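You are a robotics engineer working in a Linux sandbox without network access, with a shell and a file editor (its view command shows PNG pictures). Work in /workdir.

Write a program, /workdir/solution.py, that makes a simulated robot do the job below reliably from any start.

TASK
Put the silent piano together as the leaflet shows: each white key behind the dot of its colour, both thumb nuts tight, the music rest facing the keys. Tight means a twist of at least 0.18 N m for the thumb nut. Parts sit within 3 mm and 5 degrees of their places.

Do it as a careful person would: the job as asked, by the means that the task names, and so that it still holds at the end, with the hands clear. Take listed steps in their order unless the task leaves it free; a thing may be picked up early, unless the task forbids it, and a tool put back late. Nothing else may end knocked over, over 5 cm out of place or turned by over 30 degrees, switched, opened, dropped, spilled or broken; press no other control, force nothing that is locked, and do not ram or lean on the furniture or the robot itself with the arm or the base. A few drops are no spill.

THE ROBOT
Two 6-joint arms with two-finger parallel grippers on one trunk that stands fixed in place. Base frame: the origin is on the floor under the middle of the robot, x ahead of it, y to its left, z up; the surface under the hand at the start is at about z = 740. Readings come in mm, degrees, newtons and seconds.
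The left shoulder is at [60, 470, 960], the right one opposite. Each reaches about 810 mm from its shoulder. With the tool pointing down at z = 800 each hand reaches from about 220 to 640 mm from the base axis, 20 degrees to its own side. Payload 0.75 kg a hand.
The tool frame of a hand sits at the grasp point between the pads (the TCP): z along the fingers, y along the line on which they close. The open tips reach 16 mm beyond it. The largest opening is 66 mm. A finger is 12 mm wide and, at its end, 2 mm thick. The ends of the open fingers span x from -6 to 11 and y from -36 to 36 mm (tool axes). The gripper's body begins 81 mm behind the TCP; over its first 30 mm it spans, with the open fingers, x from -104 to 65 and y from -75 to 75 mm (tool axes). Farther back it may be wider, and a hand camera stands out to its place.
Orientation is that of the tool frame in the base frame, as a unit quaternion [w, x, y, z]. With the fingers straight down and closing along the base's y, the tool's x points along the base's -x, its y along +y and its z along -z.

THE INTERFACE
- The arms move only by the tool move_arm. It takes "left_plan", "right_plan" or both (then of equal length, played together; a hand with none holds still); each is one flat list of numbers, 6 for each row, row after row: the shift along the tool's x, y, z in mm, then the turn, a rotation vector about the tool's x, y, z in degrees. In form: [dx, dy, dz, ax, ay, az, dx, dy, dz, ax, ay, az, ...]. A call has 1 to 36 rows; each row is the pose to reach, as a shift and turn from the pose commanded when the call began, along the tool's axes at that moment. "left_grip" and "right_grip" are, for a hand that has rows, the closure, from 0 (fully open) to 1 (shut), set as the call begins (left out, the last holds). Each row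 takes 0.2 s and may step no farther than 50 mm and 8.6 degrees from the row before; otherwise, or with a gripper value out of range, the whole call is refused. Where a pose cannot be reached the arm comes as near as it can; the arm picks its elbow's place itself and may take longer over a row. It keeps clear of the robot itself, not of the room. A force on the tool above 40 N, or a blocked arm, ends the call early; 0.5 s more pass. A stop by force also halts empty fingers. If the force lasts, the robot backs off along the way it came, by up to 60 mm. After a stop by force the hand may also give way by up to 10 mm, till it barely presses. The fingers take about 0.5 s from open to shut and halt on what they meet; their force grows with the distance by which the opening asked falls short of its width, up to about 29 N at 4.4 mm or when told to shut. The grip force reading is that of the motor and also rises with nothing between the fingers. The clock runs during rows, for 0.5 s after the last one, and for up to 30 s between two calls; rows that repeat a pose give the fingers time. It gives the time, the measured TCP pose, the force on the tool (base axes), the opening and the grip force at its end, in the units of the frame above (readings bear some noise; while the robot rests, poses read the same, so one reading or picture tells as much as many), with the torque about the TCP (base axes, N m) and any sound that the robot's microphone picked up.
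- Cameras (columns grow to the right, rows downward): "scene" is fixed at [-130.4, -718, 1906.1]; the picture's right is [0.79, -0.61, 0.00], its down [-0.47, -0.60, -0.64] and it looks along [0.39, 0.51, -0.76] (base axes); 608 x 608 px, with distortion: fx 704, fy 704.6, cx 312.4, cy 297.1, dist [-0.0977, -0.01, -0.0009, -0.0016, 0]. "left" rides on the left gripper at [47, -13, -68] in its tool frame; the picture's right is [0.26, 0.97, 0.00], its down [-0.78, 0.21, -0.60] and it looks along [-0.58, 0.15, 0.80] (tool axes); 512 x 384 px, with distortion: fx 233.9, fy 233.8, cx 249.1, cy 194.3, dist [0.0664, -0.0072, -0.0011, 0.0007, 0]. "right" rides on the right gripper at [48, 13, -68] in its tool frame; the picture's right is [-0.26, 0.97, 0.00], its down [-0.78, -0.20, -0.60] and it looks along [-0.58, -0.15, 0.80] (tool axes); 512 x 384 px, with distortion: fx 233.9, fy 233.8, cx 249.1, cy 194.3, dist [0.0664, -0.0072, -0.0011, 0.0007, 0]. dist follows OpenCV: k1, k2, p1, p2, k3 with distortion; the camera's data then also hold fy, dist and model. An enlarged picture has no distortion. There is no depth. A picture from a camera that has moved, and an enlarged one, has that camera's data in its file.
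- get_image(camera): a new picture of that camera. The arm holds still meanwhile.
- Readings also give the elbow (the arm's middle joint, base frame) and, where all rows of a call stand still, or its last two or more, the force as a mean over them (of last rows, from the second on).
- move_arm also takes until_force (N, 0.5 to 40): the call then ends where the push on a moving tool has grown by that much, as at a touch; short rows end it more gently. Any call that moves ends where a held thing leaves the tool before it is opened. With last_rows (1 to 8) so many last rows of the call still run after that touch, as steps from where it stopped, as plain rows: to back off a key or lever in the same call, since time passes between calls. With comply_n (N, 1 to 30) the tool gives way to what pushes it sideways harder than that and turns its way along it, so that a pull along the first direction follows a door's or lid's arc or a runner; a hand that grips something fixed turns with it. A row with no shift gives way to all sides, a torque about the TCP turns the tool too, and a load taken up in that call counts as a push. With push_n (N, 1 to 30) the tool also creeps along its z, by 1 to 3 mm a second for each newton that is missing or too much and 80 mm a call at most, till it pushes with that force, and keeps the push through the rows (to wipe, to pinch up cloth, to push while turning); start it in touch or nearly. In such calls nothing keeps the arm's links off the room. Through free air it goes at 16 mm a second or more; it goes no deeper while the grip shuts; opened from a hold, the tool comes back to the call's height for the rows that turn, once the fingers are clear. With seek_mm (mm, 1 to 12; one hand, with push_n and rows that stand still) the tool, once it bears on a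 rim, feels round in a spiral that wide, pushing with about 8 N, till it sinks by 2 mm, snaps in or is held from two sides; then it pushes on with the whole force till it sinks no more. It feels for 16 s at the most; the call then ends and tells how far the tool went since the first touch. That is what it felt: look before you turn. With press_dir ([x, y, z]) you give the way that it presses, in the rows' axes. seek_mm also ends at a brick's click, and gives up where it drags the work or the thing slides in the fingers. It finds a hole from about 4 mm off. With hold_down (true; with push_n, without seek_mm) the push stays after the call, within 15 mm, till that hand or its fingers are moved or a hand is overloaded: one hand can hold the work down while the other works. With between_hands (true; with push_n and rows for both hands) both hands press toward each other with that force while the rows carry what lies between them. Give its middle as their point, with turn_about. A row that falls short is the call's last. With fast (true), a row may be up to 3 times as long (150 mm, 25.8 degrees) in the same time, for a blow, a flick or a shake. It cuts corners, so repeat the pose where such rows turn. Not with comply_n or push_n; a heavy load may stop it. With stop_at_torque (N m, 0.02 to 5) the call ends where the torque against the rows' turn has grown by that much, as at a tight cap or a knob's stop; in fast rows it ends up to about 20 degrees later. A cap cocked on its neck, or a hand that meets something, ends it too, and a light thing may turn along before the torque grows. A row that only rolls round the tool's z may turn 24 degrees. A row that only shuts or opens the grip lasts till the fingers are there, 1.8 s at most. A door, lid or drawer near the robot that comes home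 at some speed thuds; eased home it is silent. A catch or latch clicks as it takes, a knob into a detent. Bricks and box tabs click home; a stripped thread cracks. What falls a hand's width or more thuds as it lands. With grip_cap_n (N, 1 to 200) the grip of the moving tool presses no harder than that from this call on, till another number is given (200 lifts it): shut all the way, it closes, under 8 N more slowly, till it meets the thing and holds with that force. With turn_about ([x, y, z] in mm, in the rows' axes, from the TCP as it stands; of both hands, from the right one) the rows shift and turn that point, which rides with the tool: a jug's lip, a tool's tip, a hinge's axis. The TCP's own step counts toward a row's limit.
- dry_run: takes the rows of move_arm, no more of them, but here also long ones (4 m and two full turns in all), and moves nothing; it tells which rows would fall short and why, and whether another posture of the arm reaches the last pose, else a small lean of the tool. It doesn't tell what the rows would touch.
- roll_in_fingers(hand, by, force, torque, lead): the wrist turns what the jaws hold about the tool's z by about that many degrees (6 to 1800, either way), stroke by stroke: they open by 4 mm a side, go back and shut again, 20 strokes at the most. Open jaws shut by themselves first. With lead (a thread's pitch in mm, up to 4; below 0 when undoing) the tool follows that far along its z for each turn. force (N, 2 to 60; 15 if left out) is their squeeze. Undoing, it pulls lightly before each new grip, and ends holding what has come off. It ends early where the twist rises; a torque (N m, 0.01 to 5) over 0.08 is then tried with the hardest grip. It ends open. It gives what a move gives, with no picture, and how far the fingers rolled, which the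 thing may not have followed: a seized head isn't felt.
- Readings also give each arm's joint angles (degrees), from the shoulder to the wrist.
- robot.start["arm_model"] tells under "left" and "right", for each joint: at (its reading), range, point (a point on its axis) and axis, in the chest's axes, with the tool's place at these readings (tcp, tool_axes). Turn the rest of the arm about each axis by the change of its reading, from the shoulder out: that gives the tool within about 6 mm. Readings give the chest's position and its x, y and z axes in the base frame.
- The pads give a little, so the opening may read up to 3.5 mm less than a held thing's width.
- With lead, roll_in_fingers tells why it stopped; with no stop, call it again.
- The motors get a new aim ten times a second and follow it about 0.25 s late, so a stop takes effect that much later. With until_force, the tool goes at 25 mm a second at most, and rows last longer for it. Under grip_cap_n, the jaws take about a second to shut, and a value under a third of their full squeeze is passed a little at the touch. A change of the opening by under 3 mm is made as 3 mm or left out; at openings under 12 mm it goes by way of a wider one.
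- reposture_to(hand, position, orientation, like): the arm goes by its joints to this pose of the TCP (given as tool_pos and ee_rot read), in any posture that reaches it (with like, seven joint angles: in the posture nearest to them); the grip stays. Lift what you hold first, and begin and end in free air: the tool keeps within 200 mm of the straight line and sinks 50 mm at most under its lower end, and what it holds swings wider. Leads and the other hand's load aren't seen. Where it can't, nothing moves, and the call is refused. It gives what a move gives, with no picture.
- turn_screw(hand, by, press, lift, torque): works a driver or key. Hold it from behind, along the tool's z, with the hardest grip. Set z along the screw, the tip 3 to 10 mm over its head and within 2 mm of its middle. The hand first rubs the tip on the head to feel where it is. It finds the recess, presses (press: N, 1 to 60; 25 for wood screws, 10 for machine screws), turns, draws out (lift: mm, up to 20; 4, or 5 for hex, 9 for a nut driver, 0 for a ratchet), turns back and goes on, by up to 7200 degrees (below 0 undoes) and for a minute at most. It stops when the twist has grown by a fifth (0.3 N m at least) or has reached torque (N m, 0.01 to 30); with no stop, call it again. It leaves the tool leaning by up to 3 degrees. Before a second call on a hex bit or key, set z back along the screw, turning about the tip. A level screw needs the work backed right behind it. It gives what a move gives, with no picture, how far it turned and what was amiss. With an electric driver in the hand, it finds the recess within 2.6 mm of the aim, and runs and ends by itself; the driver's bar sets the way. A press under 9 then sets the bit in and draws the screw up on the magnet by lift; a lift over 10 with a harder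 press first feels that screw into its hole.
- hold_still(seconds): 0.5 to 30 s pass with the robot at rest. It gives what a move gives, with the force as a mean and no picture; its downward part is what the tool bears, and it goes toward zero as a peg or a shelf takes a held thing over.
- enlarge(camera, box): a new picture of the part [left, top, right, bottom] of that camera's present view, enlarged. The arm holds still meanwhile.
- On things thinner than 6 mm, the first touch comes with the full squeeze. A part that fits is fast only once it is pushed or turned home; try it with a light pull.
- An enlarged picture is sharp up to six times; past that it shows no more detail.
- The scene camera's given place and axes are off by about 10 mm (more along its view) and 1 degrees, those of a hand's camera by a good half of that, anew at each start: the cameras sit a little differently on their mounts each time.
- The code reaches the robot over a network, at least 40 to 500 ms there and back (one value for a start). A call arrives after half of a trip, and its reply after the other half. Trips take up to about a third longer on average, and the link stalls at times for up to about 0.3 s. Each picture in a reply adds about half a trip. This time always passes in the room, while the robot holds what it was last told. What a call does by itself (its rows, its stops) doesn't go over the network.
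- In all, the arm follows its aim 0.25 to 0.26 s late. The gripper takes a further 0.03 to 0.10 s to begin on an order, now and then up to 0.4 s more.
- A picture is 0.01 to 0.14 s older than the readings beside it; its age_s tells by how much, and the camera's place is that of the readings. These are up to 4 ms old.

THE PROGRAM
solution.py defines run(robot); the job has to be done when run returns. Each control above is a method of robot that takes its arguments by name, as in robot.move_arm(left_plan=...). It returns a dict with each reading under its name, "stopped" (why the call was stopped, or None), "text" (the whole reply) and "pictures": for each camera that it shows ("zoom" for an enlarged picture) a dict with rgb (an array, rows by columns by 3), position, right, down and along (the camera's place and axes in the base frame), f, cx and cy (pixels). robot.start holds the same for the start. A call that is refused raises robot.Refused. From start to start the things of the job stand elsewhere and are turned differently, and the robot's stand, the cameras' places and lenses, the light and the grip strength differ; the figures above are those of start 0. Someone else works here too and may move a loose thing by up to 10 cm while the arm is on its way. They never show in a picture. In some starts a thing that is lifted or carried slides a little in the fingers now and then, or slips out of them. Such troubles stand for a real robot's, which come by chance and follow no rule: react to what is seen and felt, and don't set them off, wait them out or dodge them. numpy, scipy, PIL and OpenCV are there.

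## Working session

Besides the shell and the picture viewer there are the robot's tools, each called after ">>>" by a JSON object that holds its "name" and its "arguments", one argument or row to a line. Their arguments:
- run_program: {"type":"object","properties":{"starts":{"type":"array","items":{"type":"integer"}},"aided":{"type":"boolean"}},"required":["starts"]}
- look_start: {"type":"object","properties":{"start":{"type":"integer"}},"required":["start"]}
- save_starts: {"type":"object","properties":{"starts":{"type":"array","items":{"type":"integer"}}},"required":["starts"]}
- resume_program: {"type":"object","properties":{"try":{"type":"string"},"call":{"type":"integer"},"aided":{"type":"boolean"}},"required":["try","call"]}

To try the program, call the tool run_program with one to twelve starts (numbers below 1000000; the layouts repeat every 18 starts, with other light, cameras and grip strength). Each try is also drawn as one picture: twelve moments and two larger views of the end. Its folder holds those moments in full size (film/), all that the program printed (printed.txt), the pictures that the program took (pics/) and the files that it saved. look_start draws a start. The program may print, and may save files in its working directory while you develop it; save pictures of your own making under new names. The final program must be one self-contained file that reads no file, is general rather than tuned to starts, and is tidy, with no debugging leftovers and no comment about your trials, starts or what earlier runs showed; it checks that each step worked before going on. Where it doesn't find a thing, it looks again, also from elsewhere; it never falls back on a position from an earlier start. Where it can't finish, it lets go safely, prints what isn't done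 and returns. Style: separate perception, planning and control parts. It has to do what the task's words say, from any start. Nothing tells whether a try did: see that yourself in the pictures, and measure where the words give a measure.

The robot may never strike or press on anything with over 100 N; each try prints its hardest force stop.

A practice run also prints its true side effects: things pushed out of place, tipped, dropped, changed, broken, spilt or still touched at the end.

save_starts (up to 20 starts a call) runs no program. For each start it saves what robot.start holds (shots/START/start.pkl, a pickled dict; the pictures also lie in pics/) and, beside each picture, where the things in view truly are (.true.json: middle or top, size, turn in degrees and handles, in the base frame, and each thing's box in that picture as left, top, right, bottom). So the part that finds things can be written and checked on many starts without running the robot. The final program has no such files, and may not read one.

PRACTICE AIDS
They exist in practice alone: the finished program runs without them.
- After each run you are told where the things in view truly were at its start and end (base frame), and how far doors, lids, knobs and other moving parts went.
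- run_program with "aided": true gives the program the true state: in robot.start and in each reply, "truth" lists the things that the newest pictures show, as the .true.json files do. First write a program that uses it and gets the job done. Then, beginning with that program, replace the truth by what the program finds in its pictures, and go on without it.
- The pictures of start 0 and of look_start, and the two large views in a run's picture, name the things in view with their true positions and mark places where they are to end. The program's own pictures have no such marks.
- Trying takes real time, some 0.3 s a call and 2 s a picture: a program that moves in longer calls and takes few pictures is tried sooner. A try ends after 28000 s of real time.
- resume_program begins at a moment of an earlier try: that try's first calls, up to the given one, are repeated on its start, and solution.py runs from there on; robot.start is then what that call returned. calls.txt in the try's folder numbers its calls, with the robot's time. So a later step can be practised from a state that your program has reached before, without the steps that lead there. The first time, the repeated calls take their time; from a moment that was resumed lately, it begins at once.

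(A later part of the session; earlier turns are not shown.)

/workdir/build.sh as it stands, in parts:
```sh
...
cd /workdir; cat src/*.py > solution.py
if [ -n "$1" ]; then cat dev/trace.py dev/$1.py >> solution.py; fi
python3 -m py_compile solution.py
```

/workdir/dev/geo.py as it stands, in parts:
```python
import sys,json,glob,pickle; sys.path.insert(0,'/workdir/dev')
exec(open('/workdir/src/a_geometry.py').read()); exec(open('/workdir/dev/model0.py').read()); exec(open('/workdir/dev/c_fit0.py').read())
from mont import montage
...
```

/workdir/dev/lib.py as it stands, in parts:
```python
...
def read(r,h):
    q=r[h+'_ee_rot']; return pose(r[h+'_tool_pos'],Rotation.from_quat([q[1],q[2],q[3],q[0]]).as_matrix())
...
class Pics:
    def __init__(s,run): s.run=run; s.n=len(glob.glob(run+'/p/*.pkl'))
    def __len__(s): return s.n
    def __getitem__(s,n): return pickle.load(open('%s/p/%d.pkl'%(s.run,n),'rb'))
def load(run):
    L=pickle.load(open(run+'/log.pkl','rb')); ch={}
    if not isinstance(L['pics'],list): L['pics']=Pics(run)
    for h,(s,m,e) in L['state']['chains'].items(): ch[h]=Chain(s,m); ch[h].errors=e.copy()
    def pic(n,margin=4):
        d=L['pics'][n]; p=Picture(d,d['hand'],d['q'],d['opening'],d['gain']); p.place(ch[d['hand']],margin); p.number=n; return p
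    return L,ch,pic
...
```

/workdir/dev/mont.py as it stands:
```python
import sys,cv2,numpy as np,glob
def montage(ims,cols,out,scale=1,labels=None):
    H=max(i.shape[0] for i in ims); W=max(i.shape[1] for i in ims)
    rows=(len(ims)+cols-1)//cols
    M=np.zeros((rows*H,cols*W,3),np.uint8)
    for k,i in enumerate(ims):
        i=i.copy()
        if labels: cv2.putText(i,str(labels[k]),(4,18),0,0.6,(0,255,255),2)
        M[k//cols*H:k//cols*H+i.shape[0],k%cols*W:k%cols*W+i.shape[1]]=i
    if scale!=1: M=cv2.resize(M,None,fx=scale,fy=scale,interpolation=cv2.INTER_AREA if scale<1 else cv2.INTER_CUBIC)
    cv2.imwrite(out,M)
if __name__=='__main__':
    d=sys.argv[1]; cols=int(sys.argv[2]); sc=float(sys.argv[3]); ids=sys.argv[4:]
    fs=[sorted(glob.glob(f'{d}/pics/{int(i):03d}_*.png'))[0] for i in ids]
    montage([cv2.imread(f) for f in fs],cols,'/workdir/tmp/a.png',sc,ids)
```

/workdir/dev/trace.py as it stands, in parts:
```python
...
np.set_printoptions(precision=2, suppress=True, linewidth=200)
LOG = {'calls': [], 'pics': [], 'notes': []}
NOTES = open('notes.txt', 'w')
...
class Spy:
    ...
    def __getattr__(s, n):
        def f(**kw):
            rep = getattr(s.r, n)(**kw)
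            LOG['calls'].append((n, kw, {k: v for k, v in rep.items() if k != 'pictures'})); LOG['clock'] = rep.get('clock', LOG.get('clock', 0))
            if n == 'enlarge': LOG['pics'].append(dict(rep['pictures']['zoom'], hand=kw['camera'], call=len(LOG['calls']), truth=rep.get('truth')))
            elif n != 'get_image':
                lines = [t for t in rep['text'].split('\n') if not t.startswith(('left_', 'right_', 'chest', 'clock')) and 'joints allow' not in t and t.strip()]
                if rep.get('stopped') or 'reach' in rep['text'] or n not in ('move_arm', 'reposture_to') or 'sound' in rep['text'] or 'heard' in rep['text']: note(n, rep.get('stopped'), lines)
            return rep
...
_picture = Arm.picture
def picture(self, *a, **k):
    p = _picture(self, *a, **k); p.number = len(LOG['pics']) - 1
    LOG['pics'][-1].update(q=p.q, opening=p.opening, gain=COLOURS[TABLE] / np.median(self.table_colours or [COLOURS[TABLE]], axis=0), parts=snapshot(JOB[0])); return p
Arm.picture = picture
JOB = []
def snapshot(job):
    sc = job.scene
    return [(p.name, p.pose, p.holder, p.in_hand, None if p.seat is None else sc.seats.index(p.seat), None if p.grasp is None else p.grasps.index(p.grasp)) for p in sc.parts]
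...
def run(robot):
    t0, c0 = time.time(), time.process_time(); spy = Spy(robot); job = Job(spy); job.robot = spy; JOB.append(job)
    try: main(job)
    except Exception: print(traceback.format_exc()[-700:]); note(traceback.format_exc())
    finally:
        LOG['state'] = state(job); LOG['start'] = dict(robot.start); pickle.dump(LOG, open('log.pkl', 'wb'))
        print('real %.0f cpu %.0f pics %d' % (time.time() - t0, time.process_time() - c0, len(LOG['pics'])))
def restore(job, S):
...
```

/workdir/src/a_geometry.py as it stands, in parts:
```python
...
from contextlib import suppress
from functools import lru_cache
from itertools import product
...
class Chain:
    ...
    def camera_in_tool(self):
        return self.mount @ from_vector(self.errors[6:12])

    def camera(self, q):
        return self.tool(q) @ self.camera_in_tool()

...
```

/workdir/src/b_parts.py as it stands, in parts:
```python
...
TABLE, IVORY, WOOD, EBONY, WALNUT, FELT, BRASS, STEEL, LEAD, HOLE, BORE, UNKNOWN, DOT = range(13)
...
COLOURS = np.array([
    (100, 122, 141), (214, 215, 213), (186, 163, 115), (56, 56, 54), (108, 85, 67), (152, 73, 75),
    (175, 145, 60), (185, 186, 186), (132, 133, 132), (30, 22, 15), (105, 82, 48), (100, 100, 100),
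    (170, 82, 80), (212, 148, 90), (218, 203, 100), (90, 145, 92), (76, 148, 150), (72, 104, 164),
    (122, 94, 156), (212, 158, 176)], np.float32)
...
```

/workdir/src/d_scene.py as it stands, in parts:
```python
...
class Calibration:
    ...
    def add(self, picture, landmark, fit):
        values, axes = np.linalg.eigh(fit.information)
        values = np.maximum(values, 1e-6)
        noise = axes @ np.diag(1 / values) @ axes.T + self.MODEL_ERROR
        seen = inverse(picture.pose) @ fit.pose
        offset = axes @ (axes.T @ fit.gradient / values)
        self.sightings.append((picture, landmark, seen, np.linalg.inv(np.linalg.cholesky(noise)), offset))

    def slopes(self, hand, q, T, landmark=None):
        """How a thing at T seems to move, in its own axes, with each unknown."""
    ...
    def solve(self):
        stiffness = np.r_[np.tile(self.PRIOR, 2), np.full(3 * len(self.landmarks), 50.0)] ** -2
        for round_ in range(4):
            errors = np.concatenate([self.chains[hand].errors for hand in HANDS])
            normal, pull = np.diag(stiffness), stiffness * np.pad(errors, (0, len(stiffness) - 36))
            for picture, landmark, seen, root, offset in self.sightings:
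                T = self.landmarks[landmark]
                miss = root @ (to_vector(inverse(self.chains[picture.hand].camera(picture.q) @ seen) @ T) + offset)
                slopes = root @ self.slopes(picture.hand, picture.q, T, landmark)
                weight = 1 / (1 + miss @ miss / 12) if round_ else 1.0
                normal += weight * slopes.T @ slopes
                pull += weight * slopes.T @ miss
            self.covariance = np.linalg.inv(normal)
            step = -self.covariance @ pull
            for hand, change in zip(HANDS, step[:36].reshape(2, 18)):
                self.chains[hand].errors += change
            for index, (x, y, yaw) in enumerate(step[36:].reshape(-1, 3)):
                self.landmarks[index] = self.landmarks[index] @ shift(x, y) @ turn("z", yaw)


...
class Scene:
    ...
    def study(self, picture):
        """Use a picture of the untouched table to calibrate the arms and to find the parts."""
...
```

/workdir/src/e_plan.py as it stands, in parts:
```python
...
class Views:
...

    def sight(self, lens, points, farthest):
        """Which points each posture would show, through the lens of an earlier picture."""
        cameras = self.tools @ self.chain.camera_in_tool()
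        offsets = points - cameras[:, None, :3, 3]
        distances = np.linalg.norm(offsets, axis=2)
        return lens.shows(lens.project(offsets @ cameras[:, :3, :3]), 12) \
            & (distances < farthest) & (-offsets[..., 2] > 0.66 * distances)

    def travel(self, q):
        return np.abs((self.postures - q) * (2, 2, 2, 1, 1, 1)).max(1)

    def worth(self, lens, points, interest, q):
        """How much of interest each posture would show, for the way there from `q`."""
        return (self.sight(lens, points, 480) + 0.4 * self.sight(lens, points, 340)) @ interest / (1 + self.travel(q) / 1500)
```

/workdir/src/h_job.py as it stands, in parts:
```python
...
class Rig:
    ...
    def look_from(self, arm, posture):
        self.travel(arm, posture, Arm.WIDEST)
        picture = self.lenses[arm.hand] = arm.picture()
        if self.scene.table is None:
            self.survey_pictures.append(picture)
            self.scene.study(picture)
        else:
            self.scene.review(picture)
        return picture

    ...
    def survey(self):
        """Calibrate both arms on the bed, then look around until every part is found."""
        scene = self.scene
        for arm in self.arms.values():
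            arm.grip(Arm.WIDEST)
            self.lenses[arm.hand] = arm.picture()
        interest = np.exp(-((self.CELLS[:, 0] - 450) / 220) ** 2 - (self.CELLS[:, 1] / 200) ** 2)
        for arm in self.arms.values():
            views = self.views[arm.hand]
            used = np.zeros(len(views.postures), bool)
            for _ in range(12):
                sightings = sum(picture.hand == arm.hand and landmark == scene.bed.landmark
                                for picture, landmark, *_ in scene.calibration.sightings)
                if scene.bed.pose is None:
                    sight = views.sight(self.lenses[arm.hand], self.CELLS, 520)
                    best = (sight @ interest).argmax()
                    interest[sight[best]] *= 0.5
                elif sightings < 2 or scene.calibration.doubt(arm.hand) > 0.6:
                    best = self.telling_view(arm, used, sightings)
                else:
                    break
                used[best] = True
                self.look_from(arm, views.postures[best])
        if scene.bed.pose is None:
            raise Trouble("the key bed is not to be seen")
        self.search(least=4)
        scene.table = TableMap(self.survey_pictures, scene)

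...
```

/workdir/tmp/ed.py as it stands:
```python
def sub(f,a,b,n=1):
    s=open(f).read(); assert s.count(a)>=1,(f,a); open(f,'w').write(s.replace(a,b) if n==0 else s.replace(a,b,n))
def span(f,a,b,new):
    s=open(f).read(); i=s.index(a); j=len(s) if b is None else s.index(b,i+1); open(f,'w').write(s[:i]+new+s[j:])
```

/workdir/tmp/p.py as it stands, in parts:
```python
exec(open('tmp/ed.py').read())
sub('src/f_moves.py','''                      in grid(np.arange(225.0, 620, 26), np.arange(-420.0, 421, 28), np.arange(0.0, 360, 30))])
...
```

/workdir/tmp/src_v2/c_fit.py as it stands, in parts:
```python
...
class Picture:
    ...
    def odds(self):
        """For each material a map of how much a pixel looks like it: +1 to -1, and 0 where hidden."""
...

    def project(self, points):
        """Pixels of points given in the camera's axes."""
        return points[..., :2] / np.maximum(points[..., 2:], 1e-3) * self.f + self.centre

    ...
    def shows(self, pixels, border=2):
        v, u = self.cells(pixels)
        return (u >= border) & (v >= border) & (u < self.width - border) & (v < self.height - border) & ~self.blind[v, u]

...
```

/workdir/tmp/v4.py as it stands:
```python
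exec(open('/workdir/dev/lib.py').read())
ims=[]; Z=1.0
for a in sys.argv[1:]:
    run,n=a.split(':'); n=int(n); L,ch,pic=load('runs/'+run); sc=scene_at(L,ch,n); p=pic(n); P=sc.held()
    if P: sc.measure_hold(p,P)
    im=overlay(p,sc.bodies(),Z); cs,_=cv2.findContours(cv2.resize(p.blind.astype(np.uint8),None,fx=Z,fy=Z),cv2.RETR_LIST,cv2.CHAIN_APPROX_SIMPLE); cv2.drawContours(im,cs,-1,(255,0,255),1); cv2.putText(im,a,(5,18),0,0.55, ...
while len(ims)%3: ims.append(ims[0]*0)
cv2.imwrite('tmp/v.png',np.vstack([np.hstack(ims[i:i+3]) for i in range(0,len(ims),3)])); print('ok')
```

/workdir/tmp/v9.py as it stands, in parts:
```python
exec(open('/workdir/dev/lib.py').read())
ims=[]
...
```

```bash
cd /workdir && cat > tmp/e.py <<'E'
exec(open('tmp/ed.py').read())
# memory
span('src/e_plan.py','    def sight(self','    def travel(self','''    def sight(self, lens, points, farthest):
        """Which points each posture would show, through the lens of an earlier picture."""
        shown = []
        for cameras in np.array_split(self.tools @ self.chain.camera_in_tool(), 20):
            offsets = points - cameras[:, None, :3, 3]
            distances = np.linalg.norm(offsets, axis=2)
            shown.append(lens.shows(lens.project(offsets @ cameras[:, :3, :3]), 12)
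                         & (distances < farthest) & (-offsets[..., 2] > 0.66 * distances))
        return np.concatenate(shown)

''')
sub('src/e_plan.py','''        return (self.sight(lens, points, 480) + 0.4 * self.sight(lens, points, 340)) @ interest / (1 + self.travel(q) / 1500)''',
'''        far, near = (self.sight(lens, points, farthest) @ np.float32(interest) for farthest in (480, 340))
        return (far + 0.4 * near) / (1 + self.travel(q) / 1500)''')
sub('src/c_fit.py','''    def project(self, points):''','''    def table_only(self):
        """A light copy that only tells where the table shows."""
        light = copy(self)
        light.rgb, light.smooth, light._odds = None, None, np.float16(self.odds()[:TABLE + 1])
        return light

    def project(self, points):''')
sub('src/a_geometry.py','from functools','from copy import copy\nfrom functools')
sub('src/d_scene.py','self.sightings.append((picture, landmark,','self.sightings.append((picture.hand, picture.q, landmark,')
sub('src/d_scene.py','''            for picture, landmark, seen, root, offset in self.sightings:''','''            for hand, q, landmark, seen, root, offset in self.sightings:''')
sub('src/d_scene.py','self.chains[picture.hand].camera(picture.q) @ seen) @ T)','self.chains[hand].camera(q) @ seen) @ T)')
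sub('src/d_scene.py','root @ self.slopes(picture.hand, picture.q, T, landmark)','root @ self.slopes(hand, q, T, landmark)')
sub('src/h_job.py','''            self.survey_pictures.append(picture)
            self.scene.study(picture)
''','''            self.scene.study(picture)
            self.survey_pictures.append(picture.table_only())
''')
sub('src/h_job.py','''sum(picture.hand == arm.hand and landmark == scene.bed.landmark
                                for picture, landmark, *_ in scene.calibration.sightings)''','''sum(hand == arm.hand and landmark == scene.bed.landmark
                                for hand, _, landmark, *_ in scene.calibration.sightings)''')
sub('dev/trace.py',"LOG['pics'].append(dict(rep['pictures']['zoom'], hand=kw['camera'], call=len(LOG['calls']), truth=rep.get('truth')))","LAST.update(rep['pictures']['zoom'], hand=kw['camera'], call=len(LOG['calls']), truth=rep.get('truth')); LOG['pics'] += 1")
sub('dev/trace.py',"LOG = {'calls': [], 'pics': [], 'notes': []}","LOG = {'calls': [], 'pics': 0}; LAST = {}; os.makedirs('p', exist_ok=True)")
span('dev/trace.py',"    p = _picture(self","Arm.picture = picture","""    p = _picture(self, *a, **k); p.number = LOG['pics'] - 1
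    LAST.update(q=p.q, opening=p.opening, gain=COLOURS[TABLE] / np.median(self.table_colours or [COLOURS[TABLE]], axis=0), parts=snapshot(JOB[0]))
    pickle.dump(LAST, open('p/%d.pkl' % p.number, 'wb')); return p
""")
sub('dev/trace.py',"len(LOG['pics'])))","LOG['pics']), 'mem', __import__('resource').getrusage(0).ru_maxrss // 1024)")
E
python3 tmp/e.py && sed -i 's/P.append(p); sc.study(p);/sc.study(p); P.append(p.table_only());/' tmp/mem.py && python3 tmp/mem.py | tail -8; ls runs/014_start4/pics | head -3; ls runs/014_start0 runs/014_start0/p 2>/dev/null | head
```

```text
study 18 1.0 156 peak 265
study 19 1.2 158 peak 265
table 159 peak 265
planner 171 peak 265
pick 183 peak 265
0.8348162174224854
relay 191 peak 265
0.958747148513794
000_left.json
000_left.png
000_right.json
runs/014_start0:
calls.txt
film
film.png
notes.txt
pics
printed.txt
solution.py
```

```bash
cd /workdir && python3 tmp/mem.py | head -14; cat > tmp/e.py <<'E'
exec(open('tmp/ed.py').read())
sub('dev/trace.py',"; os.makedirs('p', exist_ok=True)","")
sub('dev/trace.py',"'p/%d.pkl' % p.number","'p_%d.pkl' % p.number")
sub('dev/lib.py',"    def __init__(s,run): s.run=run; s.n=len(glob.glob(run+'/p/*.pkl'))","""    def __init__(s,run):
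        os.makedirs(run+'/p',exist_ok=True)
        for f in glob.glob(run+'/p_*.pkl'): os.rename(f,f.replace('/p_','/p/'))
        s.run=run; s.n=len(glob.glob(run+'/p/*.pkl'))""")
E
python3 tmp/e.py; for s in 1 5 2 7 9 11; do echo == $s; grep -n -B6 "key bed isn't" runs/014_start$s/notes.txt | head -9 | cut -c1-170; done
```

```text
import 83 peak 83
log 102 peak 103
scene 108 peak 109
views 111 peak 111
3157
(384, 512, 3)
worth 117 peak 143
0.4341623783111572
study 2 1.3 148 peak 265
study 3 0.7 154 peak 265
study 4 0.7 149 peak 265
study 5 0.6 149 peak 265
study 6 1.0 149 peak 265
study 7 0.7 164 peak 265
== 1
414-[434 921]   offsets [-0.76 -0.25 34.6  -0.7  -0.25 34.31]
415-[435 924]   ease [ 1.03  0.09  0.15  0.16  0.03 -0.21] dq [-0.09  0.21 -0.44  0.15  0.18  0.07] [-1  1  1 -1 -1  1]
416-[436 927]   ease [-0.84 -0.2  -0.89  0.02  0.33 -0.26] dq [-0.02  0.1  -0.06  0.18  0.24  0.17] [-1  1  1 -1 -1  1]
417-[437 930]   ease [ 1.37 -1.16  1.48  0.07 -0.36 -0.04] dq [-0.12 -0.27  0.28 -0.15 -0.35 -0.01] [-1  1  1 -1 -1  1]
418-[438 933]   ease [-0.48 -1.69 -3.88 -0.47  0.28  0.09] dq [-0.04  0.37 -0.   -0.23  0.11 -0.08] [-1  1  1 -1 -1  1]
419-[439 933]   hold pic 141 [ 0.01  0.   -0.15 -0.09 -0.04 -0.02] n36 s1.00 d0.33
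420:[439 933] TROUBLE in confirm the key bed isn't where it was
== 5
251-[277 617]   hold pic 94 [ 0.1   0.17 -0.19 -0.19  0.03 -0.07] n68 s0.63 d0.32 n66 s0.63 d0.85 n66 s0.63 d0.85 n66 s0.63 d0.85 n63 s0.59 d0.86 n66 s0.63 d0.85 n66 s0.6
252-[277 617]   bed pic 94 [-0.15 -0.11  0.21  0.11  0.05 -0.1 ] n325 s0.79 d0.13
253-[277 617]   offsets [ 0.14 -1.66 33.97  0.   -1.66 33.62]
254-[278 621]   ease [ 1.2   0.11  1.72  0.12 -0.38 -0.18] dq [-0.   -0.13 -0.02 -0.31 -0.13  0.39] [-1  1  1 -1 -1  1]
255-[279 637]   ease [ 0.62 -0.09  0.63 -0.2  -0.26 -0.14] dq [ 0.08  0.04 -0.13 -0.46  0.15  0.42] [-1  1  1 -1 -1  1]
256-[280 637]   hold pic 95 [-0.01 -0.06  0.05 -0.34  0.02 -0.1 ] n68 s0.70 d0.31 n68 s0.70 d0.83 n68 s0.70 d0.83 n68 s0.70 d0.83 - n68 s0.70 d0.84 n66 s0.70 d0.83 n67 s0
257:[280 637] TROUBLE in confirm the key bed isn't where it was
== 2
571-[841 2541]   hold pic 309 [ 0.07 -0.07  0.02 -0.14  0.1   0.  ] n32 s0.91 d0.49
572-[841 2541]   bed pic 309 [-0.66 -0.53 -0.25  0.17 -0.04 -0.14] n255 s0.59 d0.52
573-[841 2541]   offsets [ 0.45  0.04 26.33]
574-[842 2545]   ease [ 0.88  0.14  0.7   0.03 -0.03 -0.1 ] dq [-0.04  0.16 -0.45 -0.    0.24  0.07] [ 1  1  1  1 -1 -1]
575-[843 2547]   ease [ 0.25  0.59  0.62  0.15 -0.33 -0.13] dq [ 0.07 -0.25  0.4  -0.1  -0.51  0.19] [ 1  1  1  1 -1 -1]
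576-[844 2547]   hold pic 310 [ 0.08 -0.02 -0.   -0.05  0.04  0.  ] n35 s1.00 d0.49
577:[844 2547] TROUBLE in confirm the key bed isn't where it was
== 7
598-[595 1402]   offsets [-3.1   1.74 26.47]
599-[596 1405]   ease [ 0.59  1.92  0.64  0.09 -0.23  0.02] dq [ 0.14  0.23 -0.51 -0.14 -0.01  0.18] [-1  1  1  1 -1 -1]
600-[597 1407]   ease [ 0.3  -0.25 -3.14 -0.04  0.05 -0.01] dq [-0.04  0.33 -0.05  0.09 -0.2  -0.14] [-1  1  1  1 -1 -1]
601-[598 1410]   ease [-0.54  1.11  0.41 -0.04 -0.07  0.25] dq [ 0.1   0.05 -0.19 -0.04  0.14 -0.11] [-1  1  1  1 -1 -1]
602-[599 1412]   ease [ 0.51  1.41 -0.42  0.3  -0.08 -0.13] dq [ 0.05  0.2  -0.19  0.23 -0.26  0.03] [-1  1  1  1 -1 -1]
603-[600 1412]   hold pic 181 [-0.06 -0.07 -0.05  0.02 -0.04  0.  ] n30 s1.00 d0.66
604:[600 1412] TROUBLE in confirm the key bed isn't where it was
--
619-[622 1471]   hold pic 187 [ 0.09 -0.12 -0.28 -0.01  0.06 -0.  ] n29 s0.85 d0.66 n30 s0.91 d2.06 n30 s0.91 d2.06 n31 s0.94 d2.05 n30 s0.88 d2.05 - n30 s0.91 d2.05 n31 
== 9
499-[522 1181]   ease [ 0.52  0.19  1.21  0.03 -0.03  0.16] dq [-0.01  0.02 -0.28  0.01  0.22 -0.18] [ 1  1  1 -1 -1  1]
500-[523 1181]   hold pic 164 [ 0.03  0.02  0.07 -0.08  0.05  0.  ] n34 s0.97 d0.44
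501-[523 1181]   bed pic 164 [ 0.09 -0.09  0.23 -0.05 -0.05 -0.06] n185 s0.56 d0.17
502-[523 1181]   offsets [ 0.21  0.54 13.21]
503-[523 1181] SCREW start stroke 300.0 end -310.0 tilt 0
504-[525 1184]   hold pic 165 [-0.17 -0.29  0.29 -0.11  0.06 -0.  ] n35 s0.97 d0.45
505:[525 1184] TROUBLE in confirm the key bed isn't where it was
--
530-[552 1258]   ease [-0.43 -0.23 -0.77  0.18  0.03  0.04] dq [-0.07 -0.1   0.35  0.18 -0.29 -0.16] [ 1  1  1  1 -1 -1]
== 11
405-[426 958]   confirm thumb nut pic 141 [ 0.63 -0.64  0.03  0.    0.    0.  ] n54 s1.00 d0.30
406-[427 961]   ease [-0.03 -0.83 -0.94  0.03 -0.05  0.02] dq [-0.12  0.1   0.16 -0.01 -0.31 -0.13] [ 1  1  1  1 -1 -1]
407-[428 962]   grip 0.0 -> 24.3
408-[430 964]   hold pic 142 [-0.58 -0.23  0.3   0.04  0.09  0.01] n36 s1.00 d0.44
409-[430 964] INSERT thumb nut [109.  43.  57.] lift 0.7 q [  41.   32.   92.   -1.   56. -152.]
410-[432 967]   hold pic 143 [-0.   -0.1   0.07  0.01  0.14  0.01] n36 s1.00 d0.44
411:[432 967] TROUBLE in confirm the key bed isn't where it was
--
419-[444 994]   confirm thumb nut pic 146 [ 0.52 -0.34  0.08 -0.    0.   -0.  ] n53 s1.00 d0.32
```

```bash
cd /workdir && python3 tmp/v4.py 014_start1:141 014_start5:95 014_start2:310 014_start7:181 014_start9:165 014_start11:143
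```

```text
ok
```

View /workdir/tmp/v.png

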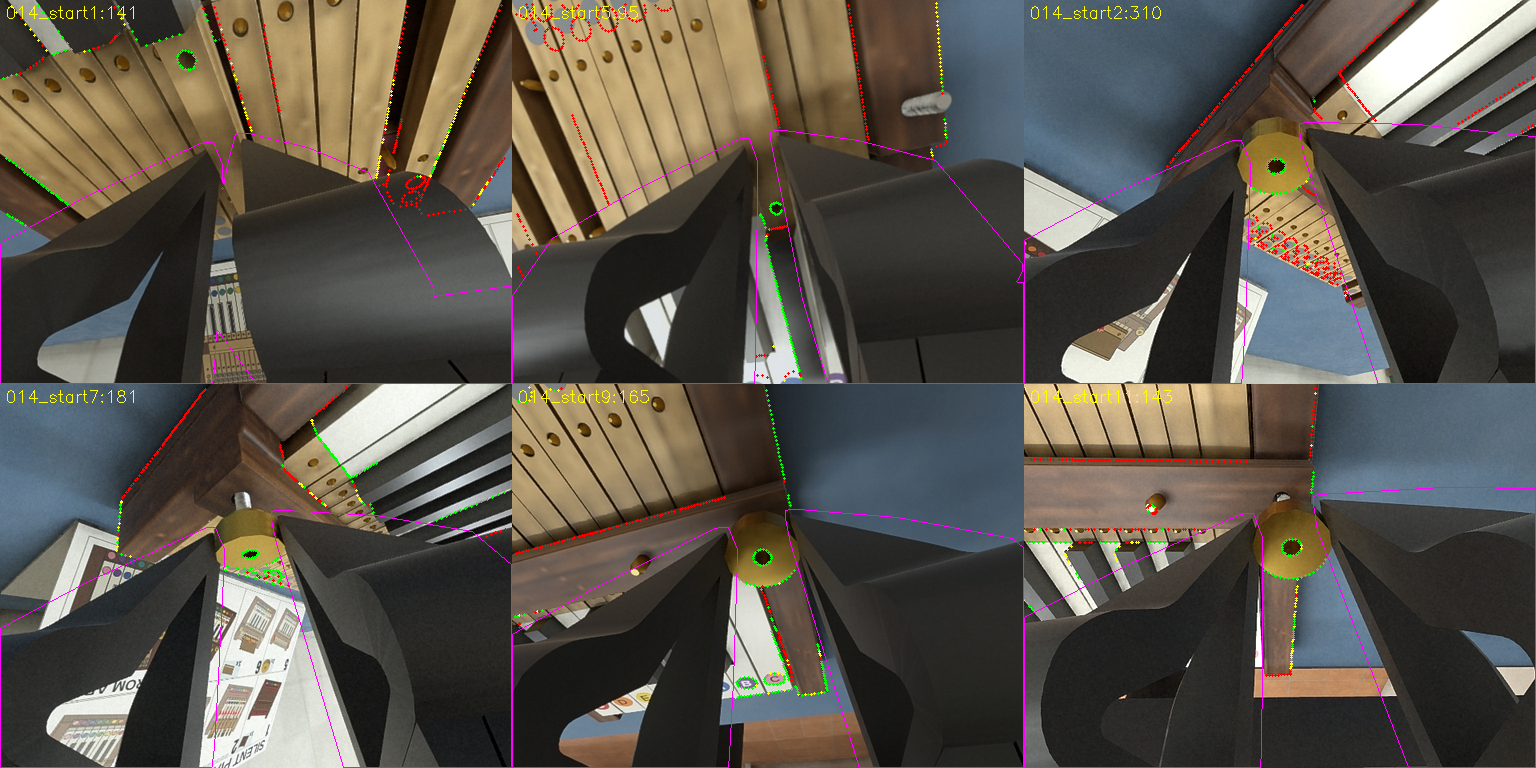

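```bash
cd /workdir && cat runs/014*/notes.txt | grep TROUBLE | sed 's/^\[[0-9 ]*\] //; s/\(red\|orange\|yellow\|green\|teal\|blue\|purple\|pink\) key/white key/; s/row [0-9]*/row/; s/\(left\|right\) \(arm\|hand\)/X/g' | cut -c1-110 | sort | uniq -c | sort -rn | head -30; for s in 4 7; do echo == $s; grep -n "thumb nut\|SCREW\|on stud\|twist" runs/014_start$s/notes.txt | cut -c1-190 | head -75; done
```

```text
     48 TROUBLE in step the key bed is not to be seen
     38 TROUBLE in confirm the key bed isn't where it was
     18 TROUBLE in insert the white key didn't go over its pins
     17 TROUBLE in fetch the fingers didn't get down beside the white key
     13 TROUBLE in insert the black key didn't go over its pins
     11 TROUBLE in confirm the black key isn't where it was
      6 TROUBLE in insert the X was stopped in row (X): the held thing left the tool; the commanded pose is now the me
      5 TROUBLE in step the black key is not to be seen
      5 TROUBLE in confirm the white key isn't where it was
      2 TROUBLE in set_down the X was stopped in row (X): the held thing left the tool; the commanded pose is now the 
      2 TROUBLE in fetch the fingers didn't get down beside the black key
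      2 TROUBLE in fetch the X was stopped in row (X): the held thing left the tool; the commanded pose is now the mea
      1 TROUBLE in regrip the fingers didn't get around the thumb nut
      1 TROUBLE in insert no free way for the X
      1 TROUBLE in confirm the key rail isn't where it was
== 4
466:[464 840] FETCH thumb nut right 2,3/0 yaw60 cost 0.0 at [ 336.54 -335.36] 
467:[466 844]   confirm thumb nut pic 153 [-0.35 -0.5   0.08 -0.   -0.    0.  ] n53 s1.00 d0.34
471:[470 849] INSERT thumb nut [109.  43.  57.] lift 0.0 q [  24.   48.   61.   -1.   71. -147.]
480:[476 865] SCREW start stroke 300.0 end -297.5 tilt 0
483:[478 867]   on stud [0.3  0.03 6.72]
484:[480 876]   twist -297.5 stop False turned -297 from [-0.94  0.06  0.16] dragged [ 0.48 -1.03 -0.95] pull [0. 0. 0.] h 6.5
487:[481 876]   on stud [ 0.49 -0.23  5.16]
493:[491 891]   twist -300.0 stop False turned -300 from [-0.94  0.02 -1.25] dragged [ 0.49 -1.06 -0.69] pull [0. 0. 0.] h 6.2
502:[503 907]   twist -300.0 stop False turned -300 from [ 0.34  0.14 -1.13] dragged [ 0.03 -0.1  -0.95] pull [-0.26  0.51 -0.07] h 5.1
511:[515 923]   twist -300.0 stop False turned -300 from [-0.51 -0.03 -0.85] dragged [ 0.24 -0.62 -0.95] pull [-0.27  0.55 -0.02] h 4.1
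520:[527 939]   twist -300.0 stop False turned -300 from [ 0.21 -0.02  0.39] dragged [ 0.1   0.06 -1.06] pull [-0.4   0.84  0.04] h 3.2
526:[536 958]   twist -300.0 stop False turned -300 from [-0.    0.01 -0.01] dragged [ 0.21 -0.46 -1.16] pull [-0.46  0.8   0.16] h 2.3
532:[545 976]   twist -300.0 stop False turned -300 from [-0.57  0.14 -0.38] dragged [ 0.52 -0.92 -1.19] pull [-0.55  1.02  0.32] h 1.5
539:[553 990]   twist -300.0 stop True turned -124 from [ 0.7  -0.37 -0.97] dragged [-0.72 -0.19 -0.44] pull [-0.81  1.46  0.5 ] h 0.7
549:[562 1002]   twist -300.0 stop True turned -7 from [0.49 0.26 0.29] dragged [ 1.15 -0.37 -0.28] pull [-0.81  1.46  0.5 ] h 0.4
556:[569 1010]   twist -300.0 stop True turned -6 from [-1.    0.25 -2.28] dragged [ 0.03  0.07 -0.02] pull [-0.81  1.46  0.5 ] h 0.4
558:[572 1014] SEATED thumb nut
559:[572 1014] FETCH thumb nut right -1,-0/-26 yaw0 cost 6.4 at [ 373.12 -424.97] 
560:[574 1017]   confirm thumb nut pic 172 [-0.31 -0.51  0.08  0.    0.   -0.  ] n51 s1.00 d0.56
565:[579 1024] INSERT thumb nut [-109.   43.   57.] lift 0.0 q [ 37.  59.  43.  19.  60. -52.]
574:[584 1035] SCREW start stroke 90.0 end -82.5 tilt -26
577:[586 1037]   on stud [-0.28  0.53  6.62]
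578:[587 1040]   twist -82.5 stop False turned -82 from [ 0.51 -0.49  0.21] dragged [-0.01 -0.62  0.08] pull [0. 0. 0.] h 6.5
581:[588 1040]   on stud [-0.8  -0.21  5.68]
590:[596 1054]   twist -90.0 stop False turned -90 from [0.87 0.11 1.56] dragged [ 0.4  -0.55  0.22] pull [0. 0. 0.] h 6.5
596:[602 1065]   twist -90.0 stop False turned -90 from [ 0.2  -0.72 -1.56] dragged [-0.17  0.29 -0.26] pull [-0.11  0.28 -0.23] h 6.2
602:[608 1077]   twist -90.0 stop False turned -90 from [ 0.15 -0.17 -0.82] dragged [ 0.34 -0.23  0.01] pull [ 0.04  0.14 -0.23] h 6.0
608:[614 1089]   twist -90.0 stop False turned -90 from [-0.44  0.26 -1.36] dragged [ 0.53 -0.68 -0.32] pull [-0.03  0.27 -0.36] h 5.8
614:[620 1100]   twist -90.0 stop False turned -90 from [ 0.72 -1.4   0.25] dragged [-0.84  1.23 -0.48] pull [-0.19  0.62 -0.32] h 5.5
620:[626 1110]   twist -90.0 stop False turned -90 from [ 0.84  1.71 -0.39] dragged [ 1.35 -2.02  0.01] pull [ 0.43  0.02 -0.21] h 5.2
632:[636 1126]   twist -90.0 stop False turned -90 from [ 0.26 -0.17 -0.74] dragged [-0.04 -0.14 -0.07] pull [-0.09  1.03 -0.34] h 4.9
641:[644 1138]   twist -90.0 stop False turned -90 from [-0.76  0.9  -1.8 ] dragged [ 0.76 -1.22 -0.07] pull [ 0.09  1.1  -0.43] h 4.7
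650:[652 1152]   twist -90.0 stop False turned -91 from [ 0.12 -0.84 -2.42] dragged [-0.26  0.39 -0.43] pull [-0.12  1.72 -0.52] h 4.4
659:[660 1165]   twist -90.0 stop False turned -90 from [ 0.2  -0.48 -2.18] dragged [ 0.11  0.39 -0.28] pull [ 0.31  1.51 -0.43] h 4.2
668:[668 1178]   twist -90.0 stop False turned -90 from [ 0.04 -1.21 -1.98] dragged [-0.57  0.61 -0.23] pull [ 0.6   1.3  -0.41] h 4.0
674:[674 1190]   twist -90.0 stop False turned -90 from [-0.36  0.61 -0.18] dragged [ 0.64 -0.67 -0.7 ] pull [ 1.22  0.96 -0.43] h 3.7
680:[680 1200]   twist -90.0 stop False turned -90 from [ 0.63  0.26 -1.09] dragged [ 0.78 -0.62 -0.37] pull [ 1.24  1.29 -0.2 ] h 3.4
686:[686 1210]   twist -90.0 stop False turned -90 from [ 0.15 -0.7  -2.27] dragged [-0.28  0.5  -0.26] pull [ 1.28  1.57 -0.14] h 3.1
692:[692 1222]   twist -90.0 stop False turned -91 from [ 0.44  0.25 -0.23] dragged [ 0.97 -0.45 -0.35] pull [ 1.81  1.28 -0.14] h 2.9
698:[698 1232]   twist -90.0 stop False turned -91 from [-0.03  0.65 -0.13] dragged [ 1.   -1.19 -0.48] pull [ 1.73  1.47 -0.09] h 2.6
710:[708 1248]   twist -90.0 stop False turned -91 from [-0.73 -0.02 -1.11] dragged [ 0.3  -0.28 -0.41] pull [1.62 2.01 0.03] h 2.4
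722:[718 1263]   twist -90.0 stop False turned -91 from [0.82 0.28 1.75] dragged [ 0.57 -0.36 -0.37] pull [1.91 2.1  0.11] h 2.0
731:[726 1276]   twist -90.0 stop False turned -90 from [0.07 0.11 0.19] dragged [ 0.55 -0.3  -0.58] pull [2.12 2.25 0.16] h 1.8
737:[732 1286]   twist -90.0 stop False turned -91 from [ 0.15 -1.01 -1.42] dragged [ 0.14  1.19 -0.56] pull [2.35 2.37 0.33] h 1.5
746:[740 1299]   twist -90.0 stop False turned -91 from [0.52 0.28 0.39] dragged [ 0.65 -0.25 -0.47] pull [2.78 1.71 0.48] h 1.3
755:[748 1312]   twist -90.0 stop False turned -91 from [-0.65 -0.86 -0.74] dragged [ 0.31  1.09 -0.45] pull [2.95 1.75 0.59] h 1.0
761:[754 1324]   twist -90.0 stop False turned -90 from [ 0.45  0.34 -0.9 ] dragged [ 4.16 -1.05  0.02] pull [3.3  1.11 0.69] h 0.8
771:[762 1336]   twist -90.0 stop True turned -12 from [ 0.08  0.54 -0.07] dragged [0.1  1.75 0.15] pull [1.72 1.45 0.56] h 0.6
778:[769 1343]   twist -90.0 stop True turned -12 from [ 0.55 -0.13  0.99] dragged [ 0.35  1.79 -0.21] pull [1.72 1.45 0.56] h 0.6
787:[778 1356]   twist -90.0 stop False turned -89 from [0.75 1.24 1.44] dragged [ 4.71 -1.61 -0.06] pull [1.72 1.45 0.56] h 0.6
793:[784 1368]   twist -90.0 stop False turned -89 from [ 1.18  0.07 -1.39] dragged [ 1.61 -0.18  0.36] pull [-0.14  2.12  0.46] h 0.5
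800:[790 1377]   twist -90.0 stop True turned -15 from [ 0.88 -0.68 -0.15] dragged [0.34 2.35 0.16] pull [-0.44  2.1   0.16] h 0.4
807:[797 1385]   twist -90.0 stop True turned -14 from [ 0.18  0.41 -0.44] dragged [ 0.3   0.98 -0.09] pull [-0.44  2.1   0.16] h 0.5
814:[804 1393]   twist -90.0 stop True turned -15 from [0.1  0.81 0.04] dragged [0.49 0.65 0.36] pull [-0.44  2.1   0.16] h 0.6
816:[807 1396] SEATED thumb nut
== 7
376:[400 958] FETCH thumb nut left 0,-0/-8 yaw120 cost 2.9 at [351.4  -60.28] 
377:[402 966]   confirm thumb nut pic 132 [ 0.37 -0.37  0.12 -0.   -0.   -0.  ] n52 s1.00 d0.37
381:[406 972] INSERT thumb nut [-109.   43.   57.] lift 0.9 q [-33.  57.  44.   6.  73. -35.]
390:[411 984] SCREW start stroke 150.0 end -110.0 tilt -8
393:[413 986]   on stud [ 0.35 -0.38  6.22]
394:[414 991]   twist -110.0 stop False turned -110 from [ 1.28  0.18 -1.54] dragged [-0.84 -0.93 -0.24] pull [0. 0. 0.] h 6.5
397:[415 991]   on stud [-0.14  0.35  7.05]
403:[421 1008]   twist -150.0 stop False turned -150 from [-0.45  0.   -0.37] dragged [-0.06 -0.4  -0.29] pull [0. 0. 0.] h 6.4
414:[429 1023] TROUBLE in regrip the fingers didn't get around the thumb nut
427:[440 1043]   twist -150.0 stop False turned -150 from [-0.38 -0.72 -0.84] dragged [ 0.41  0.37 -0.36] pull [-0.1   0.19 -0.06] h 5.8
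436:[448 1062]   twist -150.0 stop False turned -150 from [1.11 0.56 1.53] dragged [-1.37 -2.31 -0.67] pull [-0.43 -0.02 -0.09] h 5.4
442:[454 1077]   twist -150.0 stop False turned -150 from [-1.41 -0.67 -2.33] dragged [ 0.99  2.   -0.27] pull [0.1  1.16 0.03] h 5.0
451:[462 1096]   twist -150.0 stop False turned -150 from [-0.14 -0.44 -0.69] dragged [-0.12 -0.25 -0.36] pull [-0.61  0.21 -0.04] h 4.6
457:[468 1111]   twist -150.0 stop False turned -150 from [-0.15  1.59 -0.45] dragged [-1.42 -2.47 -0.41] pull [-0.77  0.37 -0.07] h 4.2
463:[474 1126]   twist -150.0 stop False turned -150 from [-1.09 -0.57 -1.72] dragged [ 0.89  1.76 -0.32] pull [-0.36  1.72 -0.07] h 3.8
469:[480 1142]   twist -150.0 stop False turned -150 from [0.36 0.84 1.3 ] dragged [-1.24 -2.69 -0.42] pull [-1.04  0.94 -0.12] h 3.3
481:[490 1164]   twist -150.0 stop False turned -150 from [-0.34  1.16 -0.76] dragged [-1.31 -2.15  0.05] pull [-0.68  2.33 -0.11] h 2.9
493:[500 1186]   twist -150.0 stop False turned -150 from [-0.94  0.5  -2.03] dragged [-0.26 -0.5  -0.46] pull [-0.35  3.51 -0.35] h 2.5
499:[506 1201]   twist -150.0 stop False turned -150 from [-0.42  1.13 -3.04] dragged [-1.37 -1.69 -0.06] pull [-0.48  3.83 -0.32] h 2.1
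505:[512 1217]   twist -150.0 stop False turned -150 from [-0.83  0.03 -1.06] dragged [-0.05  0.17 -0.35] pull [-0.07  4.   -0.5 ] h 1.6
511:[518 1232]   twist -150.0 stop False turned -150 from [-0.04 -0.05 -0.68] dragged [-0.47 -0.61  0.09] pull [-0.26  3.96 -0.54] h 1.2
523:[528 1255]   twist -150.0 stop False turned -148 from [0.35 0.01 0.82] dragged [ 0.46  3.65 -0.55] pull [-0.22  4.   -0.79] h 0.8
532:[536 1275]   twist -150.0 stop False turned -148 from [-0.09  0.49 -1.29] dragged [ 0.01  1.8  -0.33] pull [-0.64  2.18 -0.72] h 0.6
541:[544 1296]   twist -150.0 stop False turned -147 from [ 0.73  0.71 -0.79] dragged [-0.74  0.63  0.38] pull [-0.87  1.32 -0.76] h 0.4
550:[552 1317]   twist -150.0 stop False turned -148 from [ 0.05 -0.68 -0.24] dragged [ 0.52  1.93 -0.89] pull [-0.72  1.06 -1.16] h 0.3
559:[560 1338]   twist -150.0 stop False turned -148 from [ 1.23  0.8  -2.04] dragged [-0.29  0.81  0.65] pull [-1.24  0.12 -0.92] h 0.4
569:[568 1353]   twist -150.0 stop True turned -3 from [ 2.13 -0.31 -0.67] dragged [ 0.19  0.33 -0.01] pull [-1.27 -0.22 -1.45] h 0.4
576:[574 1361]   twist -150.0 stop True turned -2 from [-0.63  0.3   0.3 ] dragged [0.05 0.04 0.14] pull [-1.27 -0.22 -1.45] h 0.4
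586:[582 1373]   twist -150.0 stop True turned -2 from [-0.25  0.28 -1.92] dragged [-0.02  0.15  0.  ] pull [-1.27 -0.22 -1.45] h 0.4
588:[585 1377] SEATED thumb nut
589:[585 1377] FETCH thumb nut right -1,-0/-32 yaw0 cost 7.9 at [ 331.07 -118.61] 
590:[588 1387]   confirm thumb nut pic 178 [ 0.99 -0.77 -0.    0.    0.01  0.  ] n51 s1.00 d0.60
595:[593 1396] INSERT thumb nut [109.  43.  57.] lift 0.0 q [ 34.  57.  49.  19.  48. -39.]
607:[602 1417] SET DOWN thumb nut [ 331.71 -119.69]
609:[607 1427]   confirm thumb nut pic 182 [-0.31  0.02  0.09  0.    0.01  0.  ] - - - n51 s1.00 d0.63
612:[612 1445] FETCH thumb nut right -1,-1/-32 yaw30 cost 7.9 at [ 330.07 -119.28] 
613:[615 1456]   confirm thumb nut pic 185 [ 0.26  0.27 -0.05 -0.    0.   -0.  ] n51 s1.00 d0.59
618:[620 1465] INSERT thumb nut [109.  43.  57.] lift 0.0 q [ 34.  57.  49.  19.  49. -38.]
628:[627 1482] SET DOWN thumb nut [ 330.42 -119.12]
630:[632 1494]   confirm thumb nut pic 189 [ 0.88  0.1  -0.06 -0.    0.01  0.  ] - - - n50 s0.98 d0.61
632:[635 1504] FETCH thumb nut right 1,-1/-32 yaw120 cost 7.9 at [ 329.85 -118.49] 
633:[639 1519]   confirm thumb nut pic 191 [-0.9   0.87  0.07 -0.01 -0.01  0.  ] n51 s1.00 d0.59
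638:[644 1528] INSERT thumb nut [109.  43.  57.] lift 0.2 q [ 34.  58.  48.  19.  49. -38.]
643:[648 1540] SET DOWN thumb nut [ 329.33 -117.36]
645:[653 1552]   confirm thumb nut pic 194 [-0.14  0.33 -0.01 -0.01  0.   -0.  ] - - - n51 s1.00 d0.60
647:[656 1562] FETCH thumb nut right 1,-1/-32 yaw150 cost 7.9 at [ 328.36 -115.84] 
648:[659 1573]   confirm thumb nut pic 196 [-0.23 -0.15  0.06 -0.   -0.   -0.  ] n50 s1.00 d0.62
652:[663 1579] INSERT thumb nut [109.  43.  57.] lift 0.0 q [ 34.  58.  48.  19.  50. -38.]
657:[667 1590] SET DOWN thumb nut [ 328.09 -115.9 ]
659:[672 1602]   confirm thumb nut pic 199 [ 0.09  0.57  0.03 -0.01 -0.    0.  ] - - - n51 s1.00 d0.62
661:[675 1612] FETCH thumb nut right 1,0/-32 yaw180 cost 7.9 at [ 327.51 -114.78] 
662:[678 1623]   confirm thumb nut pic 201 [-0.94 -1.03 -0.15  0.    0.01 -0.  ] n50 s1.00 d0.63
666:[682 1630] INSERT thumb nut [109.  43.  57.] lift 0.0 q [ 34.  57.  48.  19.  50. -38.]
671:[686 1640] SET DOWN thumb nut [ 326.26 -115.4 ]
673:[691 1650]   confirm thumb nut pic 204 [-0.42  0.05 -0.14 -0.    0.01  0.  ] - - - n51 s1.00 d0.63
675:[694 1661] FETCH thumb nut right 1,1/-32 yaw-150 cost 7.9 at [ 324.36 -113.68] 
676:[697 1672]   confirm thumb nut pic 206 [ 1.1  -0.51  0.28  0.   -0.   -0.  ] n51 s1.00 d0.63
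681:[702 1682] INSERT thumb nut [109.  43.  57.] lift 0.0 q [ 34.  58.  48.  18.  50. -38.]
686:[706 1691] SET DOWN thumb nut [ 325.2  -114.55]
688:[711 1701]   confirm thumb nut pic 209 [ 0.05  0.44  0.21  0.   -0.01  0.  ] - - - n51 s1.00 d0.63
690:[714 1713] FETCH thumb nut right -1,1/-32 yaw-60 cost 7.9 at [ 324.44 -113.6 ] 
691:[718 1727]   confirm thumb nut pic 211 [-0.1  -0.94 -0.19  0.01  0.01  0.  ] n50 s1.00 d0.63
695:[722 1734] INSERT thumb nut [109.  43.  57.] lift 0.0 q [ 34.  58.  48.  18.  49. -37.]
700:[726 1744] SET DOWN thumb nut [ 324.02 -114.44]
702:[731 1754]   confirm thumb nut pic 214 [ 0.16 -0.21  0.09  0.01  0.01  0.  ] - - - n50 s1.00 d0.65
704:[734 1764] FETCH thumb nut right -1,1/-32 yaw-30 cost 7.9 at [ 322.32 -114.7 ] 
705:[737 1774]   confirm thumb nut pic 216 [ 0.19 -0.2  -0.07 -0.01  0.   -0.  ] n51 s1.00 d0.61
709:[741 1780] INSERT thumb nut [109.  43.  57.] lift 0.0 q [ 34.  58.  48.  19.  49. -38.]
714:[745 1791] SET DOWN thumb nut [ 322.43 -114.95]
716:[750 1801]   confirm thumb nut pic 219 [ 0.19 -0.13  0.06  0.01  0.01 -0.  ] - - - n50 s1.00 d0.64
718:[753 1811] FETCH thumb nut right -1,-0/-37 yaw0 cost 8.4 at [ 320.4  -114.31] 
719:[756 1821]   confirm thumb nut pic 221 [ 0.39  0.15 -0.03 -0.01  0.    0.  ] n51 s1.00 d0.65
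723:[760 1828] INSERT thumb nut [109.  43.  57.] lift 0.0 q [ 33.  55.  56.  27.  41. -46.]
734:[768 1847] SET DOWN thumb nut [ 320.82 -114.31]
736:[773 1858]   confirm thumb nut pic 225 [ 0.55  0.08 -0.03  0.    0.01 -0.  ] - - - n45 s0.88 d0.69
```

```bash
cd /workdir && cat > tmp/n1.py <<'E'
exec(open('/workdir/dev/lib.py').read())
for run in sys.argv[1:]:
    L=pickle.load(open('runs/%s/log.pkl'%run,'rb')); C=L['calls']; print(run)
    for i,(n,kw,r) in enumerate(C):
        if 'stop_at_torque' in kw:
            h='left' if 'left_plan' in kw else 'right'; p=C[i-1][2]
            print(i,h,'rows',len(kw[h+'_plan'])//6,'F0',np.round(p[h+'_contact_force']),'M0',np.array(p[h+'_moment']),'F',np.round(r[h+'_contact_force']),'M',np.array(r[h+'_moment']),'w',p[h+'_grip_width'],r[h+'_grip_width'],r[h+'_gripper_force'],(r['stopped'] or '')[:110])
E
python3 tmp/n1.py 014_start4 014_start7 | cut -c1-260
```

```text
014_start4Traceback (most recent call last):
  File "/workdir/tmp/n1.py", line 7, in <module>
    print(i,h,'rows',len(kw[h+'_plan'])//6,'F0',np.round(p[h+'_contact_force']),'M0',np.array(p[h+'_moment']),'F',np.round(r[h+'_contact_force']),'M',np.array(r[h+'_moment']),'w',p[h+'_grip_width'],r[h+'_grip_width'],r[h+'_gripper_force'],(r['stopped'] or '')[:110])
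                                                         ~^^^^^^^^^^^^^^^^^^^^
KeyError: 'right_contact_force'
```

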